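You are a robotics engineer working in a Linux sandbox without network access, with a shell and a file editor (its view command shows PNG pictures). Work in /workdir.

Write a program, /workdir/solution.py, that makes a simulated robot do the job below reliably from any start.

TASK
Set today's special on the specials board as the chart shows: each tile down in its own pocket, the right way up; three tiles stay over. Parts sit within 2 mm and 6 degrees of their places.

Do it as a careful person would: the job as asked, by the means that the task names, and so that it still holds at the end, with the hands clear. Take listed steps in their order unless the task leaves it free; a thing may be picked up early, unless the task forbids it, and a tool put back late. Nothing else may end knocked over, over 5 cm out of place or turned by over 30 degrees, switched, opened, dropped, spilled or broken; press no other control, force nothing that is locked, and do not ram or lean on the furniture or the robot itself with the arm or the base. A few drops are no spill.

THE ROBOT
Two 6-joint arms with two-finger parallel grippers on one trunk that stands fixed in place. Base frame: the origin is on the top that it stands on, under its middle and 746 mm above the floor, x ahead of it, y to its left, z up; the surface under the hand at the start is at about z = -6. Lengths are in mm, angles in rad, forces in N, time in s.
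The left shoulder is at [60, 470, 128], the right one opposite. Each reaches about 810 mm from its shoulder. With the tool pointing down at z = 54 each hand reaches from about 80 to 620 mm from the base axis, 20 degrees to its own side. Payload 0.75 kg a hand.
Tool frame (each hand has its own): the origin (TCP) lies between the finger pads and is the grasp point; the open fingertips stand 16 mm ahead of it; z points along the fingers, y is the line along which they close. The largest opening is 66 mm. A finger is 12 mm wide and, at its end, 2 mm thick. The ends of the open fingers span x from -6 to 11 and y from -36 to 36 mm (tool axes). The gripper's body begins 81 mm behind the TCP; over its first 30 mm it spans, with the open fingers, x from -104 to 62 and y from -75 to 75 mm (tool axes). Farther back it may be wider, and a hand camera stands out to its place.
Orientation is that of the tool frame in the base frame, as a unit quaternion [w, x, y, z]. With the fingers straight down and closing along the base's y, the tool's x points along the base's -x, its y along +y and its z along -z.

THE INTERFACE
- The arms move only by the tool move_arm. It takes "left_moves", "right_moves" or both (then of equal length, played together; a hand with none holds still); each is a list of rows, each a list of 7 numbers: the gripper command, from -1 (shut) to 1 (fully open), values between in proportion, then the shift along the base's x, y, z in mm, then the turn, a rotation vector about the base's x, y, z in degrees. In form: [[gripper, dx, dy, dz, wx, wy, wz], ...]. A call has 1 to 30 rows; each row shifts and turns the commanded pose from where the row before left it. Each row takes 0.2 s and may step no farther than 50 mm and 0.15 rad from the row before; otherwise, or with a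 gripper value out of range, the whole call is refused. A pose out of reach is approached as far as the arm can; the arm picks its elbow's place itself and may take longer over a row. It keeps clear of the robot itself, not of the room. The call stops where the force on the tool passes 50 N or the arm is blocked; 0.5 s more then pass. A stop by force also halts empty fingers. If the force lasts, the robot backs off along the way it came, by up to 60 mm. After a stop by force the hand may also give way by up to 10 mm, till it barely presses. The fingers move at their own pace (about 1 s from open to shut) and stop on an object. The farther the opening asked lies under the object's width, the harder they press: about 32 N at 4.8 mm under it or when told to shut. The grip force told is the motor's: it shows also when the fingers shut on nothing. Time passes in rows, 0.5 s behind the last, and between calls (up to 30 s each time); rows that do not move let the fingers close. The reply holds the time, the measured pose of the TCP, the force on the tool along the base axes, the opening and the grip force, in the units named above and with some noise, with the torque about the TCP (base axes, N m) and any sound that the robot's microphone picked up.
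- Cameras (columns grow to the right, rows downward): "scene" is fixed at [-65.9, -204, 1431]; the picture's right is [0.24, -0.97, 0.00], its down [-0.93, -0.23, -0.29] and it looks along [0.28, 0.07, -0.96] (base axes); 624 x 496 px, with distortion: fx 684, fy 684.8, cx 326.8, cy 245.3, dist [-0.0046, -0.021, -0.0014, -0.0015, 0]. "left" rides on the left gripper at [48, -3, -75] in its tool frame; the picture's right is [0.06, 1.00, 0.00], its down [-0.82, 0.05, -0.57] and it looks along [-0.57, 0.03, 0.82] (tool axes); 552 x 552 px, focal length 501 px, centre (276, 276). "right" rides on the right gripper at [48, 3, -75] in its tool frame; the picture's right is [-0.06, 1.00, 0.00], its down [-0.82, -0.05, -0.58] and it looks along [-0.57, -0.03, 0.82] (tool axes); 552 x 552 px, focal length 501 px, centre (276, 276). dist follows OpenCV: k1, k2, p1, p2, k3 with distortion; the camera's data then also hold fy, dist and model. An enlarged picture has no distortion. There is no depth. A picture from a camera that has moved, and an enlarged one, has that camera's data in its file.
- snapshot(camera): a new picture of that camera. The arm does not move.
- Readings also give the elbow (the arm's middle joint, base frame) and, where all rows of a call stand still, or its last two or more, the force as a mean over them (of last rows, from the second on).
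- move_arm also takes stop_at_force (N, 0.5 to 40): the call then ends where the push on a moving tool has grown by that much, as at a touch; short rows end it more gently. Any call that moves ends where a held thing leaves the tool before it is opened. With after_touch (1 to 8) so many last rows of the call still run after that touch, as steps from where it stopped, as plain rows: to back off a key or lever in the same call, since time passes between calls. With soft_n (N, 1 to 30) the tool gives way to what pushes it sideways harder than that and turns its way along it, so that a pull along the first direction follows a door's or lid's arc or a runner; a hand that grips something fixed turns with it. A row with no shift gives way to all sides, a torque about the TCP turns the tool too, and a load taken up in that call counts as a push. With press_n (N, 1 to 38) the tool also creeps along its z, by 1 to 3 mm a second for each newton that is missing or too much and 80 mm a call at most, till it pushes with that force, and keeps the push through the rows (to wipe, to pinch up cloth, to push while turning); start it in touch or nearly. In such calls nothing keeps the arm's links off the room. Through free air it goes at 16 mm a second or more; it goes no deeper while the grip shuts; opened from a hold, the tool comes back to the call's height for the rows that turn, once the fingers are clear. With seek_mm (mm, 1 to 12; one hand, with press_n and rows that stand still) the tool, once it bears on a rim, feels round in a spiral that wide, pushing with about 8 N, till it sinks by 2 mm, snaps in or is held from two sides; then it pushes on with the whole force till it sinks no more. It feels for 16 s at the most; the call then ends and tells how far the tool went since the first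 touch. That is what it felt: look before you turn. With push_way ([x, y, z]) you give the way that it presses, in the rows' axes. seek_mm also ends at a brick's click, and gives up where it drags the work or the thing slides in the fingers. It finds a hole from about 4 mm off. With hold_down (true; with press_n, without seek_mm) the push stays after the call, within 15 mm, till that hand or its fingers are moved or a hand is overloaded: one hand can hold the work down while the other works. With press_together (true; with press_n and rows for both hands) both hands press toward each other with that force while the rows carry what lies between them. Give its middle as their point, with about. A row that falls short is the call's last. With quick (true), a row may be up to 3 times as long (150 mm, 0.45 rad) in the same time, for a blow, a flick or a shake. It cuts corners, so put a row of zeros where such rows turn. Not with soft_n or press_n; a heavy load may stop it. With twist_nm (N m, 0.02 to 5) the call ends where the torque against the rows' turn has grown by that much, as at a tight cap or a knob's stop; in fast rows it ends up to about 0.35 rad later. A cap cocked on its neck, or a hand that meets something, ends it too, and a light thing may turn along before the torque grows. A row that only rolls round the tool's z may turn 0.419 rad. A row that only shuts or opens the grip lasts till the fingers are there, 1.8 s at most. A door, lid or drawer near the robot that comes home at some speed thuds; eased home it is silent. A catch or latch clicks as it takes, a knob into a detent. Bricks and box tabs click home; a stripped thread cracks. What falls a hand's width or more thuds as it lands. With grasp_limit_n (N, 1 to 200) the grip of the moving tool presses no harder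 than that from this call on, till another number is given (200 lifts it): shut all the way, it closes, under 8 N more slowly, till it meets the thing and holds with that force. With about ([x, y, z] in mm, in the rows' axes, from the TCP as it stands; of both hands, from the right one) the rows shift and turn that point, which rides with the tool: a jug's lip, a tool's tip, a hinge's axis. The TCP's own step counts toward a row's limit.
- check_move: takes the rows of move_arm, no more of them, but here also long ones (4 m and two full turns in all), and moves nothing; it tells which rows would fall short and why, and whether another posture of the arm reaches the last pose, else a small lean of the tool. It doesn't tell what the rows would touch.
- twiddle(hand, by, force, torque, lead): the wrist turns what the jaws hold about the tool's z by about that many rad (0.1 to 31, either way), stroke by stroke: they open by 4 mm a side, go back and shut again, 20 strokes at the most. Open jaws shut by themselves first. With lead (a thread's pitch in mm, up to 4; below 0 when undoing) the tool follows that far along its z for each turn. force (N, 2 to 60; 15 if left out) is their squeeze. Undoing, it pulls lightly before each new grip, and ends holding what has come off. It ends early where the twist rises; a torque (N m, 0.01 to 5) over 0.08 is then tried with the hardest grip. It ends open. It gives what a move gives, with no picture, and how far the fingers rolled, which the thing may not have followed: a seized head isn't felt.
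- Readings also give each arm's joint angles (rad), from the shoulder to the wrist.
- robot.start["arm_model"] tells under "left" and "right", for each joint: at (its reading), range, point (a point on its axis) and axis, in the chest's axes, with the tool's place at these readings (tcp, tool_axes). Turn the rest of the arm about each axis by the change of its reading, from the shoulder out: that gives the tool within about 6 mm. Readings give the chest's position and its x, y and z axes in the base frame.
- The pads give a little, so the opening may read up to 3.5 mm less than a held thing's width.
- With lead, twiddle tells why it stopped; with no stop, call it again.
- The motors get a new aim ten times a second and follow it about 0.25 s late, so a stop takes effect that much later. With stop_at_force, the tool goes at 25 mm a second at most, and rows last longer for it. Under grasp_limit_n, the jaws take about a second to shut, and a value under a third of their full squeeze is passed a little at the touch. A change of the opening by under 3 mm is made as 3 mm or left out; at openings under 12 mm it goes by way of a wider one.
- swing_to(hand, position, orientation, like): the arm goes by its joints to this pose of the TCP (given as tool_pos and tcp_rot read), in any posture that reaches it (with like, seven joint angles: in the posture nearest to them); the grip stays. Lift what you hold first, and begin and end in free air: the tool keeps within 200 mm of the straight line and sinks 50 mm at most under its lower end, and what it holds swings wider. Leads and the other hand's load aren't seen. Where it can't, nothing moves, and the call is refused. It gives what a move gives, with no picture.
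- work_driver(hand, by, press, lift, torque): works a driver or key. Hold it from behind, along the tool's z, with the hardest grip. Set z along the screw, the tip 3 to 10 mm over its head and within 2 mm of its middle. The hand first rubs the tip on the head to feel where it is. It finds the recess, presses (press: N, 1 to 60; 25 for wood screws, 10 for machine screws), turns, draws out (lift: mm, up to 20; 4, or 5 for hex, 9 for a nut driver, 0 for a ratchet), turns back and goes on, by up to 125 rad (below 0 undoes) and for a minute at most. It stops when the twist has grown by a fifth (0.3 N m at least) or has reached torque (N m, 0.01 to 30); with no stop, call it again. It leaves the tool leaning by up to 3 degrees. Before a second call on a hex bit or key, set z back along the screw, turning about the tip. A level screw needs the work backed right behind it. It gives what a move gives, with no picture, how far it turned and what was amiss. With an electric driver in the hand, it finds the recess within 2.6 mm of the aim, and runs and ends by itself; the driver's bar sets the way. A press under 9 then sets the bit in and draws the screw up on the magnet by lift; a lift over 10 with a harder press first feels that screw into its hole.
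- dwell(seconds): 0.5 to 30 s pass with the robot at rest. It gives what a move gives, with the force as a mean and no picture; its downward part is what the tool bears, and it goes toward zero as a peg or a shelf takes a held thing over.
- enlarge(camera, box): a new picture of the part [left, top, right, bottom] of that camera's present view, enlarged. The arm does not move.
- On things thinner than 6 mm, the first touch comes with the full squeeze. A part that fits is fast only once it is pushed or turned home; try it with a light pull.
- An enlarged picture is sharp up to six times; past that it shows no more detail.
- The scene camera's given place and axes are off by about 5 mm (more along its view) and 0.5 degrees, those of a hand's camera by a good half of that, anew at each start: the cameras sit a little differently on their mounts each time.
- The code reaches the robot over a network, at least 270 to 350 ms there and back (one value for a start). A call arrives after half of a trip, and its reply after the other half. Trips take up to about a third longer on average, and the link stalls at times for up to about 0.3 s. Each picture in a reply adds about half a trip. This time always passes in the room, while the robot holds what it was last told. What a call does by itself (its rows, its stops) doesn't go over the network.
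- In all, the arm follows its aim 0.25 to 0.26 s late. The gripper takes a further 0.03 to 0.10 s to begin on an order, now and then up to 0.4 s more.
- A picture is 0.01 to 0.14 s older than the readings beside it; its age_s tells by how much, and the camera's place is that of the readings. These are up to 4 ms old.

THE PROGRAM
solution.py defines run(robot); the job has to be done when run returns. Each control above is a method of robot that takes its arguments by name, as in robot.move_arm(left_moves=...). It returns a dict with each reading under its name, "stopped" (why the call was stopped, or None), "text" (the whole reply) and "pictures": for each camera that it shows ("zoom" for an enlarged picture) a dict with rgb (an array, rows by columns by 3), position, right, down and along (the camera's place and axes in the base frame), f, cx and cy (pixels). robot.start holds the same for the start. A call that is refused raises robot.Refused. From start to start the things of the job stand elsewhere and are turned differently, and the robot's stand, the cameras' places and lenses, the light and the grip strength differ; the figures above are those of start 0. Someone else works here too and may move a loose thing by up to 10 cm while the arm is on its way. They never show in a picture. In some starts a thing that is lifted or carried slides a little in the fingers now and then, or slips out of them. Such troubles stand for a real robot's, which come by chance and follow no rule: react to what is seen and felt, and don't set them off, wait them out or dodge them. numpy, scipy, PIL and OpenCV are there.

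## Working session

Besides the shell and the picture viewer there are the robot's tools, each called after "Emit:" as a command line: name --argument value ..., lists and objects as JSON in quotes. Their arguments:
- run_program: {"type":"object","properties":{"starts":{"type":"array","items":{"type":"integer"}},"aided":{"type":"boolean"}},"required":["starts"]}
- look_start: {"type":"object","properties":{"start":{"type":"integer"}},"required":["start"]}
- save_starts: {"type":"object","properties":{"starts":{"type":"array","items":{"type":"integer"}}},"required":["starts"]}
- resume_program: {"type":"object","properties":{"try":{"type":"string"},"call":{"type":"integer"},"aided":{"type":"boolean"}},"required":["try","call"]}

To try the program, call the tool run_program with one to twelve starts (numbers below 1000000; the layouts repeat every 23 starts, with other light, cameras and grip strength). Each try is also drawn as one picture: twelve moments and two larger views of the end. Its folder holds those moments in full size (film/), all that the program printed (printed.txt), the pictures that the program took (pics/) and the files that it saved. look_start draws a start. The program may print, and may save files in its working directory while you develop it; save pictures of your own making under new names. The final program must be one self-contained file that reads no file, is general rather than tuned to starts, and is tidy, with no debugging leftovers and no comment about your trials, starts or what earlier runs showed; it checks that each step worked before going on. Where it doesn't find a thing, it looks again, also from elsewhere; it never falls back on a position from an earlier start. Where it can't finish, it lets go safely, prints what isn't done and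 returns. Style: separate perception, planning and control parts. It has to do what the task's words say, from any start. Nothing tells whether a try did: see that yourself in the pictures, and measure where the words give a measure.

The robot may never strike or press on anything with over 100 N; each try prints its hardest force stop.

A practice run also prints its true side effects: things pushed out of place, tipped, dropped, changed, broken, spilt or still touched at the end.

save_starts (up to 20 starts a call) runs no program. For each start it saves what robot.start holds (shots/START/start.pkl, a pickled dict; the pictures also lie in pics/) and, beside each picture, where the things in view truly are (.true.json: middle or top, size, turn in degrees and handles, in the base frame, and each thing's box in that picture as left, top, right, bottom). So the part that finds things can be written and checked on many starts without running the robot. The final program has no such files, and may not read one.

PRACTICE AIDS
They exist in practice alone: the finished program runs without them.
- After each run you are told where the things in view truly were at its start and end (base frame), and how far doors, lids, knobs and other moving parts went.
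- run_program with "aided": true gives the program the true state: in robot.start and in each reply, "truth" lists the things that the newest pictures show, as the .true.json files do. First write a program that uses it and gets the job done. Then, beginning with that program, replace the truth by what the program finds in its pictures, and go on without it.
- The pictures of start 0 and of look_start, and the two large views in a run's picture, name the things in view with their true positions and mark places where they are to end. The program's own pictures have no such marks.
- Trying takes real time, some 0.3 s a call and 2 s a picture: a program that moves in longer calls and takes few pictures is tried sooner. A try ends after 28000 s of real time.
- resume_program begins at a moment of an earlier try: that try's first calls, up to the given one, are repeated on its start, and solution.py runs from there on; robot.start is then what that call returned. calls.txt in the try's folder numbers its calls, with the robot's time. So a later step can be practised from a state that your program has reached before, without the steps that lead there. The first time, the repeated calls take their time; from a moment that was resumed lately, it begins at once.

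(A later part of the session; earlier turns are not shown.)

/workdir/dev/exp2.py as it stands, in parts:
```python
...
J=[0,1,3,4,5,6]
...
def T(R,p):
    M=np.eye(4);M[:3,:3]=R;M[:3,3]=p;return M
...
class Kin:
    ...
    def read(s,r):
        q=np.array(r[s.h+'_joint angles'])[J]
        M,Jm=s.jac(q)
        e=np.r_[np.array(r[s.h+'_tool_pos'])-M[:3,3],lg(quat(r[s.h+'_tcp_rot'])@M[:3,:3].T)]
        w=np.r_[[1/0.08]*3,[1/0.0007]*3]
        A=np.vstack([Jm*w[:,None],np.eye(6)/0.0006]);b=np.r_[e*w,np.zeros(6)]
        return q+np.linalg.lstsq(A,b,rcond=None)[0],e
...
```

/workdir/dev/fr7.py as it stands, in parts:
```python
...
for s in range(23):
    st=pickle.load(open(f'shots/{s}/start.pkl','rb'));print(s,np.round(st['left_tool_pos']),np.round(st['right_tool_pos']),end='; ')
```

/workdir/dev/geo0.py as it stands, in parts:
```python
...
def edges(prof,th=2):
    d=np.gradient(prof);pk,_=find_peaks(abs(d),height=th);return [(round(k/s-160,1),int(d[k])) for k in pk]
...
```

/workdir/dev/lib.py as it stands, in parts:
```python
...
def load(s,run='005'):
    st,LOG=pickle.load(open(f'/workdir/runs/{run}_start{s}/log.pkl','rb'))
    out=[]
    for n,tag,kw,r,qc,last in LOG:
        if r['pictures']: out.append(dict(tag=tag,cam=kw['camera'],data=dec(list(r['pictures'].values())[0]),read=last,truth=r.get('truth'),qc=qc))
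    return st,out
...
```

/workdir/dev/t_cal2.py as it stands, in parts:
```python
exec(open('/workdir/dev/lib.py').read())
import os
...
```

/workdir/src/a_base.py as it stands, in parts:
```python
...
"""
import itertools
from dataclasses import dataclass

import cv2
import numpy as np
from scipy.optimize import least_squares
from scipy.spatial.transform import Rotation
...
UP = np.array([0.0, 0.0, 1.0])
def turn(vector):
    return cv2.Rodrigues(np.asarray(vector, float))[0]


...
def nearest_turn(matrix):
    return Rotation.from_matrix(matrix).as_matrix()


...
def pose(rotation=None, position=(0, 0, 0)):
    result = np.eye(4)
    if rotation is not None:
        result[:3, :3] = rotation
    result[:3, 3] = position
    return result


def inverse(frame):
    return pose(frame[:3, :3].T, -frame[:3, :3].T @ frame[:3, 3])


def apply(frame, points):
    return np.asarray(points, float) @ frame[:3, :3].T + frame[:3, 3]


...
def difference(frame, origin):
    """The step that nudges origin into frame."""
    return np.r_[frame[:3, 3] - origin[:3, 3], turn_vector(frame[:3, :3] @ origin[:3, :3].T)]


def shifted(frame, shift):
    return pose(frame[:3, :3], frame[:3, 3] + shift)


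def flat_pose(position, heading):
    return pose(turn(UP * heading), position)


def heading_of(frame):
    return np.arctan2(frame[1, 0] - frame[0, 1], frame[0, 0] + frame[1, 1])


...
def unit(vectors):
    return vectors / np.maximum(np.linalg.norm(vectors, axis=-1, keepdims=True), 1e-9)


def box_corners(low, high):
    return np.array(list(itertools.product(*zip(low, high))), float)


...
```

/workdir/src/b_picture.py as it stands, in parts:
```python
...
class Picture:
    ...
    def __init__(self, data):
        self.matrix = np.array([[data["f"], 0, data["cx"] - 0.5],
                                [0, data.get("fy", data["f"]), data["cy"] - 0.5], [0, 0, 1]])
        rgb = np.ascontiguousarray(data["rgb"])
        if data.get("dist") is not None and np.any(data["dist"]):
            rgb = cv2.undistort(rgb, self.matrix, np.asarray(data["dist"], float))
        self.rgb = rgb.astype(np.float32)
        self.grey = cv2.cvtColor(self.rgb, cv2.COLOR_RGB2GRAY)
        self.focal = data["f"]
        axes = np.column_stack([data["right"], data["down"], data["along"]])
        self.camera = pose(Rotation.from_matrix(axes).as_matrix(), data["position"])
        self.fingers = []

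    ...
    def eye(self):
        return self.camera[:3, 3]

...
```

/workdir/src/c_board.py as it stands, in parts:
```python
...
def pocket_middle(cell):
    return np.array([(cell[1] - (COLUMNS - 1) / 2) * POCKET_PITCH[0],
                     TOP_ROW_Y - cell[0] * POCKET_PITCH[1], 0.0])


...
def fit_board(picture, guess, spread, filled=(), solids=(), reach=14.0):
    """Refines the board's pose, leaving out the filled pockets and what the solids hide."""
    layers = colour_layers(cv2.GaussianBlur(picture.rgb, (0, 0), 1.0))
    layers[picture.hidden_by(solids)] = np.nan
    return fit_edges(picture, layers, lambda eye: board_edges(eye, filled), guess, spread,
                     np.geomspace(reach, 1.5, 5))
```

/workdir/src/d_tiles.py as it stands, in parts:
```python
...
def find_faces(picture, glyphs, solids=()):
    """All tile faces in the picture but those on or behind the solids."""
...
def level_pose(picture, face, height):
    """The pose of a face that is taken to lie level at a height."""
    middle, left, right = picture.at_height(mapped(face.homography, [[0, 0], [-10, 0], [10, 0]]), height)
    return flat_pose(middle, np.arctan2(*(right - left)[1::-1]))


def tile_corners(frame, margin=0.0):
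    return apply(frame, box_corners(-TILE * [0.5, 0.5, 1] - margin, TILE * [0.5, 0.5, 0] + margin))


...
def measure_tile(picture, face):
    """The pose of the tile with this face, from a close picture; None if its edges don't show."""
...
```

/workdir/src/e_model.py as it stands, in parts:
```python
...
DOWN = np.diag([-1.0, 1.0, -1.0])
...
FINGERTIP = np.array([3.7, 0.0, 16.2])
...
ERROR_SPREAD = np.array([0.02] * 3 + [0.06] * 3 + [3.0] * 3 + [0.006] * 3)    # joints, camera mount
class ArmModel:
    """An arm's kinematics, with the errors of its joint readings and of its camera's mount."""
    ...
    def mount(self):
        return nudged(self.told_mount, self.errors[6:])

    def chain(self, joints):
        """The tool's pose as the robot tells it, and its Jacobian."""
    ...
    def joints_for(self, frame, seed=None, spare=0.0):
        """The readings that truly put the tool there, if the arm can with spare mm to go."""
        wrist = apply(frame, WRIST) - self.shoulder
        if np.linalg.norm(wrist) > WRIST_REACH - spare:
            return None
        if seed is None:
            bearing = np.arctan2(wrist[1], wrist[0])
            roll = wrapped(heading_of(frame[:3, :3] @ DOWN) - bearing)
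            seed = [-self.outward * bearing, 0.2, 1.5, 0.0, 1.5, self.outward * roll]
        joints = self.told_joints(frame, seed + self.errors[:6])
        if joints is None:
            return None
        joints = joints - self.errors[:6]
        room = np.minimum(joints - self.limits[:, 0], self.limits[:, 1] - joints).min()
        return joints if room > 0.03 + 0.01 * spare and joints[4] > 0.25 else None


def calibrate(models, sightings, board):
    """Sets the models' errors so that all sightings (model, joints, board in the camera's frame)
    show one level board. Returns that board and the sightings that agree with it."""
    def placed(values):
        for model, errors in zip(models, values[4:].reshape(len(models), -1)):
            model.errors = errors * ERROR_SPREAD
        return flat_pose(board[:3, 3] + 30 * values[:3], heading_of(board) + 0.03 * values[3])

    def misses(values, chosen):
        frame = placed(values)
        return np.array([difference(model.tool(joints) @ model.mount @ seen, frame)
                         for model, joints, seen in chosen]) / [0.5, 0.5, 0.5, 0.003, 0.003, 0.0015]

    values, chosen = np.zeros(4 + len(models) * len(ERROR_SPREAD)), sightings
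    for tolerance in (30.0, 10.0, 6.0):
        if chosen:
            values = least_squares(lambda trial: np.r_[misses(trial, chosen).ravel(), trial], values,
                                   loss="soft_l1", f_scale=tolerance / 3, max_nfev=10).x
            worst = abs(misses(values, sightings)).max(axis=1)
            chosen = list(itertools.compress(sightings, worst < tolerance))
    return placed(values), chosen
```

```bash
cd /workdir && sed -i 's/0.03 + 0.01 \* spare/0.03 + 0.005 * spare/' src/e_model.py && cat > src/f_world.py <<'EOF'

# ======================================================================================
# Planning: what is known of the work
# ======================================================================================

@dataclass(eq=False)
class Tile:
    glyph: Glyph
    frame: np.ndarray
    exact: bool               # measured from close by, not just taken to lie level


class World:
    def __init__(self, board):
        self.board = board
        self.chart = None
        self.loose = []
        self.seated = set()

    @property
    def table(self):
        return self.board[2, 3] - BOARD_HEIGHT

    @property
    def open_cells(self):
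        return [cell for cell in self.chart.cells if cell not in self.seated]

    def seat(self, cell, board=None):
        """The pose of a tile that is down in this pocket."""
        board = self.board if board is None else board
        return board @ pose(position=pocket_middle(cell) + UP * (TILE[2] - POCKET_DEPTH))

    def over_board(self, frame, margin=0.0):
        return (abs(apply(inverse(self.board), frame[:3, 3])[:2]) < np.add(BOARD_HALF, margin)).all()

    def tile_frames(self, but=None):
        return [tile.frame for tile in self.loose if tile is not but] + list(map(self.seat, self.seated))

    def tile_solids(self, but=None):
        return [tile_corners(frame, 1.0) for frame in self.tile_frames(but)]

    def tiles_in(self, picture):
        """The tiles that a picture shows, measured where it is close enough."""
        tiles = []
        for face in find_faces(picture, self.chart.glyphs, [self.chart.corners(self.table)]):
            frame = level_pose(picture, face, self.seat(CELLS[0])[2, 3])
            if not self.over_board(frame):
                frame = level_pose(picture, face, self.table + 1.4 * TILE[2])
            near = np.linalg.norm(frame[:3, 3] - picture.eye) < 260
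            fit = measure_tile(picture, face) if near and face.glyph else None
            tiles.append(Tile(face.glyph, fit.frame if fit else frame, fit is not None))
        return tiles

    def note(self, picture):
        """Brings the list of loose tiles up to date, and returns all tiles in the picture."""
        seen = self.tiles_in(picture)
        for tile in seen:
            rivals = [other for other in self.loose if other not in seen
                      and distance(other.frame, tile.frame) < (30 if other.glyph is tile.glyph else 20)]
            in_place = any(distance(self.seat(cell), tile.frame) < 12 for cell in self.seated)
            if not in_place and (tile.glyph or not rivals):
                self.loose = [other for other in self.loose if other not in rivals] + [tile]
        return seen

    def forget(self, tile):
        self.loose = [other for other in self.loose if other is not tile]

    def board_in(self, picture, guess=None, doubt=1.0, solids=()):
        """The board's pose in this picture, if it lies within a few times doubt (mm) of the guess."""
        guess = self.board if guess is None else guess
        spread = [doubt, doubt, 0.7, 0.004, 0.004, 0.005 * doubt]
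        fit = fit_board(picture, guess, spread, self.seated, [*self.tile_solids(), *solids], 3 + doubt)
        return fit.frame if fit and fit.support > 0.65 else None

    def is_seated(self, tile, cell):
        if tile.glyph is not self.chart.cells[cell]:
            return False
        miss = difference(tile.frame, self.seat(cell))
        return np.hypot(*miss[:2]) < 1.8 and miss[2] < 1.6 and np.linalg.norm(miss[3:]) < 0.075

EOF
cat > src/g_plan.py <<'EOF'

# ======================================================================================
# Planning: clearance, routes, views and grasps
# ======================================================================================

OPEN = 66.0
FINGER_ROOM = 6.0             # between an open finger and the tile
GRIP_DEPTH = 10.0             # of the fingertips under the tile's face
TRAVEL_HEIGHT = 64.0          # of the fingertips over the table
HAND_MARGIN = 12.0
LEANS = (0.0, 0.14, -0.14, 0.28, -0.28, 0.42, -0.42)
HAND_OVER_COST = 0.13         # against the square of a lean


def box_points(low, high):
    return np.array(list(itertools.product(*np.linspace(low, high, 3).T)))


HAND = np.vstack([box_points([-40, -78, -130], [40, 78, -60]), box_points([-115, -28, -150], [-40, 28, -85]),
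                  box_points([-40, -30, -230], [66, 30, -70])])


def clearance(points, boxes):
    """The least distance from the points to the boxes, each given as (frame, low, high)."""
    least = np.inf
    for frame, low, high in boxes:
        local = apply(inverse(frame), points)
        least = min(least, np.linalg.norm(local - np.clip(local, low, high), axis=1).min())
    return least


def tool_turn(heading, lean=0.0, cant=0.0):
    """The tool pointing down, its camera looking along heading, leant that way and canted aside."""
    return turn(UP * heading) @ turn([0, -lean, 0]) @ turn([cant, 0, 0]) @ DOWN


def grip_pose(quarter, lean):
    """The tool's pose in a tile's frame; even quarters take the tile by its top and bottom edges."""
    rotation = tool_turn(quarter * np.pi / 2, lean)
    return pose(rotation, -UP * (GRIP_DEPTH - 5.1 * abs(np.sin(lean))) - rotation @ FINGERTIP)


def view_pose(model, point, distance, rotation):
    """The tool's pose that shows the point in the part of the picture that the fingers leave free."""
    return pose(rotation, point - rotation @ apply(model.mount, unit([0, -0.15, 1]) * distance))


@dataclass
class Grasp:
    model: ArmModel
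    tool: np.ndarray
    width: float


class Planner:
    def __init__(self, models, world):
        self.models, self.world = models, world

    def obstacles(self):
        """The layer that the tiles lie in, the robot's post, its arms' feet and the chart."""
        table = self.world.table
        boxes = [(pose(), [-2e3, -2e3, -1e3], [2e3, 2e3, table + 35]), (pose(), [-30, -30, 0], [30, 30, 1e3])]
        boxes += [(pose(position=model.shoulder), [-55, -55, -130], [55, 55, 45]) for model in self.models]
        if self.world.chart:
            corners = self.world.chart.corners(table)
            across, upward = corners[[1, 3]] - corners[0]
            axes = np.transpose(unit([across, upward, np.cross(across, upward)]))
            size = np.linalg.norm([across, upward], axis=1)
            boxes.append((pose(axes, corners[0]), [0, 0, -120], [*size, 0]))
        return boxes

    def posture(self, model, tool, spare=8.0, seed=None):
        """The joints for a pose of the tool, if it is in reach and the hand is clear there."""
        if clearance(apply(tool, HAND), self.obstacles()) < HAND_MARGIN + spare / 2:
            return None
        return model.joints_for(tool, seed, spare)

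    def by_nearness(self, point):
        return sorted(self.models, key=lambda model: np.linalg.norm(model.shoulder - point))

    def route(self, model, start, goal):
        """Joints from start to goal on which the hand stays clear: straight, else by a detour."""
        obstacles = self.obstacles()
        needed = min(HAND_MARGIN, clearance(apply(model.tool(start), HAND), obstacles) - 2)
        middle = (start + goal) / 2
        detours = (self.posture(model, pose(model.tool(middle)[:3, :3], [x, y * model.outward, z]), seed=middle)
                   for z in (90, 200) for x, y in ((300, 260), (380, 420), (300, 120)))
        for stops in itertools.chain([[]], ([stop] for stop in detours if stop is not None)):
            legs = [model.line(*ends) for ends in itertools.pairwise([start, *stops, goal])]
            if all(legs) and all(clearance(apply(model.tool(joints), HAND), obstacles) >= needed
                                 for joints in itertools.chain(*legs)):
                return list(itertools.chain(*legs))
        return None

    def rest(self, model):
        """A posture beside the robot's post, out of the other arm's way and of the scene camera's view."""
        return model.joints_for(pose(tool_turn(-2.6 * model.outward), [40, 290 * model.outward, 250]))

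    def view(self, model, point, distance, liked):
        """The joints that show the point from this distance, with the tool turned most as liked."""
        heading = heading_of(liked @ DOWN)
        turns = [tool_turn(heading + change, lean) for change in np.arange(-6, 6) * np.pi / 6
                 for lean in (-0.6, -0.3, 0.0, 0.3)]
        for rotation in sorted([liked, *turns], key=lambda other: -np.trace(other @ liked.T)):
            tool = view_pose(model, point, distance, rotation)
            shortfall = self.world.table + TRAVEL_HEIGHT - apply(tool, FINGERTIP)[2]
            joints = self.posture(model, shifted(tool, UP * max(shortfall, 0)))
            if joints is not None:
                return joints
        return None

    def calibration_views(self, model):
        """Postures over the near half of the board that differ in every joint."""
        point = apply(self.world.board, [-30 * model.outward, -25, 0])
        bearing = np.arctan2(*(point - model.shoulder)[1::-1])
        for roll, lean, cant, distance in CALIBRATION_VIEWS:
            rotation = tool_turn(bearing + roll * model.outward, lean, cant * model.outward)
            tool = view_pose(model, point, distance, rotation)
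            joints = self.posture(model, tool, 20)
            hand = apply(inverse(self.world.board) @ tool, HAND)
            if joints is not None and hand[:, 1].max() < BOARD_HALF[1] + 30:
                yield joints

    def next_move(self, failures, busy):
        """The loose tile to move next and its cell; busy is the model of the arm that is at work."""
        def cost(move):
            tile, cell = move
            seat = self.world.seat(cell)
            model = self.by_nearness(tile.frame[:3, 3])[0]
            blocked = any(distance(other.frame, seat) < 45 for other in self.world.loose if other is not tile)
            return (blocked, failures[cell] // 2, not self.world.over_board(tile.frame), model is not busy,
                    -np.linalg.norm(seat[:3, 3] - model.shoulder))

        def stretch(tile, cell):
            seat = self.world.seat(cell)
            if self.world.over_board(tile.frame):
                return distance(seat, tile.frame)
            return np.sum((seat[:3, 3] - self.by_nearness(tile.frame[:3, 3])[0].shoulder) ** 2)

        moves = []
        for glyph in self.world.chart.glyphs:
            tiles = [tile for tile in self.world.loose if tile.glyph is glyph]
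            cells = [cell for cell in self.world.open_cells if self.world.chart.cells[cell] is glyph]
            if tiles and cells:
                pairs = linear_sum_assignment([[stretch(tile, cell) for cell in cells] for tile in tiles])
                moves += [(tiles[tile], cells[cell]) for tile, cell in zip(*pairs)]
        return min(moves, key=cost, default=None)

    def grasp(self, tile, cell, direct=False, liked=None):
        """The best grasp of a tile bound for this cell; if direct, only one that can also seat it."""
        boxes = [(frame, -TILE * [0.5, 0.5, 1], TILE * [0.5, 0.5, 0]) for frame in self.world.tile_frames(tile)]
        if not self.world.over_board(tile.frame):
            boxes.append((self.world.board, -np.r_[BOARD_HALF, BOARD_HEIGHT], np.r_[BOARD_HALF, 0]))
        best, least = None, np.inf
        for lean, quarter in itertools.product(LEANS, (0, 2) if direct else range(4)):
            grip, width = grip_pose(quarter, lean), TILE[1 - quarter % 2]
            tool = tile.frame @ grip
            room = clearance(apply(tool, finger_points(width + 2 * FINGER_ROOM)), boxes)
            for model in self.models:
                cost = lean ** 2 + 0.1 * max(0, 3 - room) + 0.03 * (model is not liked)
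                taking = self.posture(model, tool, 18) if cost < least else None
                if taking is None:
                    continue
                seating = None if quarter % 2 else self.posture(model, self.world.seat(cell) @ grip, 18)
                if seating is None and direct:
                    continue
                cost += 0.001 * taking[5] ** 2 + (HAND_OVER_COST if seating is None else 0.001 * seating[5] ** 2)
                if cost < least:
                    best, least = Grasp(model, tool, width), cost
        return best

    def free_place(self, model, grip, cell):
        """A pose on the table for a tile held in this grip, from which it can be taken to its cell."""
        fallback = None
        for gap, aside in itertools.product((55, 85), (0, 35, -35, 70, -70, 105, -105, 140, -140)):
            position = apply(self.world.board, [aside, -BOARD_HALF[1] - gap, TILE[2] - BOARD_HEIGHT])
            if any(np.linalg.norm(frame[:3, 3] - position) < 70 for frame in self.world.tile_frames()):
                continue
            for eighth in (0, 4, 1, -1, 3, -3, 2, -2):
                place = flat_pose(position, heading_of(self.world.board) + eighth * np.pi / 4)
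                if self.posture(model, place @ grip, 18) is not None:
                    if self.grasp(Tile(None, place, True), cell, direct=True):
                        return place
                    fallback = place if fallback is None else fallback
        return fallback

EOF
python - <<'EOF'
import re
def sub(f,a,b):
    t=open(f).read();assert a in t,(f,a);open(f,'w').write(t.replace(a,b,1))
sub('src/a_base.py','import least_squares','import least_squares, linear_sum_assignment')
sub('src/a_base.py','import itertools\n','import itertools\nfrom collections import Counter\n')
sub('src/a_base.py','def shifted(','''def distance(frame, other):
    return np.linalg.norm(frame[:3, 3] - other[:3, 3])


def shifted(''')
sub('src/b_picture.py','Rotation.from_matrix(axes).as_matrix()','nearest_turn(axes)')
sub('src/e_model.py','''

def calibrate(''','''
    def line(self, start, goal):
        """Joints that take the tool straight from one posture to another, or None."""
        ends = [self.tool(joints)[:3, 3] for joints in (start, goal)]
        count = int(max(np.linalg.norm(ends[1] - ends[0]) / 30, abs(goal - start).max() / 0.11)) + 2
        path = [self.joints_for(pose(self.tool(seed)[:3, :3], position), seed)
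                for seed, position in zip(np.linspace(start, goal, count)[1:], np.linspace(*ends, count)[1:])]
        return None if any(joints is None for joints in path) else path


def finger_solids(gap):
    """The corners of both fingers in the tool frame, with a little to spare."""
    finger = np.vstack([box_corners([-2.5, -0.5, 16], [10, 3, 17]), box_corners([-14, -0.5, -45], [25, 13, -44])])
    return [(finger + [0, gap / 2, 0]) * [1, side, 1] for side in (-1, 1)]


def finger_points(gap):
    """Points on the outsides of the fingers' ends."""
    return np.array([[FINGERTIP[0] + x * (5.1 + 0.2 * back), side * (gap / 2 + 2 + 0.13 * back), FINGERTIP[2] - back]
                     for x in (-1, 0, 1) for side in (-1, 1) for back in (0, 10, 20, 30)])


def calibrate(''')
EOF
cat > dev/t_views.py <<'EOF'
exec(open('/workdir/dev/lib.py').read())
# greedy choice of calibration views by linearised covariance
ST=[pickle.load(open(f'shots/{s}/start.pkl','rb')) for s in (0,)]
M=[ArmModel(ST[0],h) for h in('left','right')]
boards=[flat_pose([x,y,14],-np.pi/2+a) for x,y,a in((351,0,0),(419,0,0.1),(419,-70,-.15),(360,65,.15))]
cands=[(r,l,c,d) for r in np.arange(-2.7,2.8,.45) for l in(-.45,-.2,.05,.35) for c in(-.35,0,.35) for d in(210,340)]
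SIG=np.array([0.4,0.4,0.4,.003,.003,.0015])
def block(m,B,v):
    global CALIBRATION_VIEWS
    CALIBRATION_VIEWS=[v];q=list(Planner(M,World(B)).calibration_views(m))
    if not q or apply(m.tool(q[0]),FINGERTIP)[2]<14+65:return None
    q=q[0];X=inverse(m.tool(q)@m.mount)@B;J=np.zeros((6,28));k=4+12*M.index(m)
    for i in range(12):
        m.errors=np.eye(12)[i]*ERROR_SPREAD*1e-3;J[:,k+i]=difference(m.tool(q)@m.mount@X,B)*1e3
    m.errors=np.zeros(12);J[:3,:3]=-30*np.eye(3);J[5,3]=-.03
    J/=SIG[:,None];return J.T@J
BL={v:[[block(m,B,v) for m in M] for B in boards] for v in cands}
def score(vs,show=False):
    t=0
    for b in range(len(boards)):
        C=np.linalg.inv(np.eye(28)+sum(x for v in vs for x in BL[v][b] if x is not None));sd=np.sqrt(np.diag(C))[4:].reshape(2,12)*ERROR_SPREAD
        t+=(sd[:,6:9]**2).sum()+((sd[:,[1,2,3,4,5]]*60)**2).sum()
        if show:print([sum(BL[v][b][i] is not None for v in vs) for i in(0,1)],sd.max(0)*([1e3]*6+[1]*3+[1e3]*3))
    return t
for n in (7,9,11):
    S=[]
    for i in range(n):S.append(min(cands,key=lambda v:score(S+[v])+1e9*(v in S)))
    for it in range(2):
        for i in range(n):S[i]=min(cands,key=lambda v:score(S[:i]+[v]+S[i+1:])+1e9*(v in S[:i]+S[i+1:]))
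    print(np.array(sorted(S)).round(2).tolist());score(S,True)
EOF
time python dev/t_views.py
```

```text
[[-2.7, -0.45, -0.35, 210.0], [-1.8, 0.35, 0.35, 210.0], [-1.35, -0.45, 0.35, 210.0], [0.45, 0.35, -0.35, 340.0], [0.45, 0.35, 0.35, 210.0], [1.35, -0.45, -0.35, 210.0], [2.7, -0.45, 0.35, 210.0]]
[7, 7] [1.01 1.76 1.97 0.69 1.07 6.22 0.26 0.38 0.39 0.92 0.95 5.94]
[7, 7] [0.88 1.8  2.02 0.7  1.07 6.2  0.26 0.38 0.38 0.92 0.96 5.94]
[5, 7] [0.98 1.93 2.28 0.87 1.39 6.27 0.33 0.43 0.46 1.07 1.24 5.94]
[6, 5] [1.18 1.99 2.34 0.86 1.4  6.3  0.33 0.43 0.45 1.07 1.24 5.94]
[[-1.8, -0.45, 0.35, 210.0], [-1.8, 0.35, 0.35, 210.0], [-1.35, -0.45, 0.35, 210.0], [-0.45, 0.35, -0.35, 210.0], [0.45, 0.35, -0.35, 340.0], [0.45, 0.35, 0.35, 210.0], [1.35, -0.45, -0.35, 210.0], [1.8, 0.35, -0.35, 210.0], [2.7, -0.45, 0.35, 210.0]]
[9, 9] [0.91 1.55 1.71 0.59 0.96 6.17 0.23 0.36 0.35 0.8  0.86 5.94]
[9, 9] [0.79 1.57 1.74 0.6  0.96 6.15 0.23 0.36 0.35 0.8  0.86 5.94]
[7, 9] [0.88 1.7  1.99 0.75 1.25 6.19 0.28 0.39 0.39 0.95 1.08 5.94]
[8, 8] [0.99 1.65 1.85 0.65 1.08 6.19 0.25 0.38 0.39 0.86 0.95 5.94]
[[-2.25, -0.45, 0.35, 210.0], [-1.8, 0.35, 0.35, 210.0], [-1.35, -0.45, 0.35, 210.0], [-0.9, -0.45, 0.35, 210.0], [-0.45, 0.35, -0.35, 210.0], [0.45, 0.35, -0.35, 340.0], [0.45, 0.35, 0.35, 210.0], [0.9, 0.35, -0.35, 340.0], [1.35, -0.45, -0.35, 210.0], [1.8, 0.35, -0.35, 210.0], [2.7, -0.45, 0.35, 210.0]]
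[11, 11] [0.77 1.32 1.52 0.53 0.9  6.12 0.21 0.35 0.31 0.73 0.76 5.94]
[11, 11] [0.67 1.34 1.53 0.54 0.91 6.11 0.21 0.35 0.31 0.73 0.76 5.94]
[8, 11] [0.8  1.53 1.87 0.7  1.15 6.17 0.26 0.38 0.38 0.85 0.91 5.94]
[10, 9] [0.87 1.42 1.72 0.61 1.04 6.15 0.24 0.37 0.35 0.8  0.85 5.94]
real	0m6.970s
user	0m7.104s
sys	0m0.036s
```

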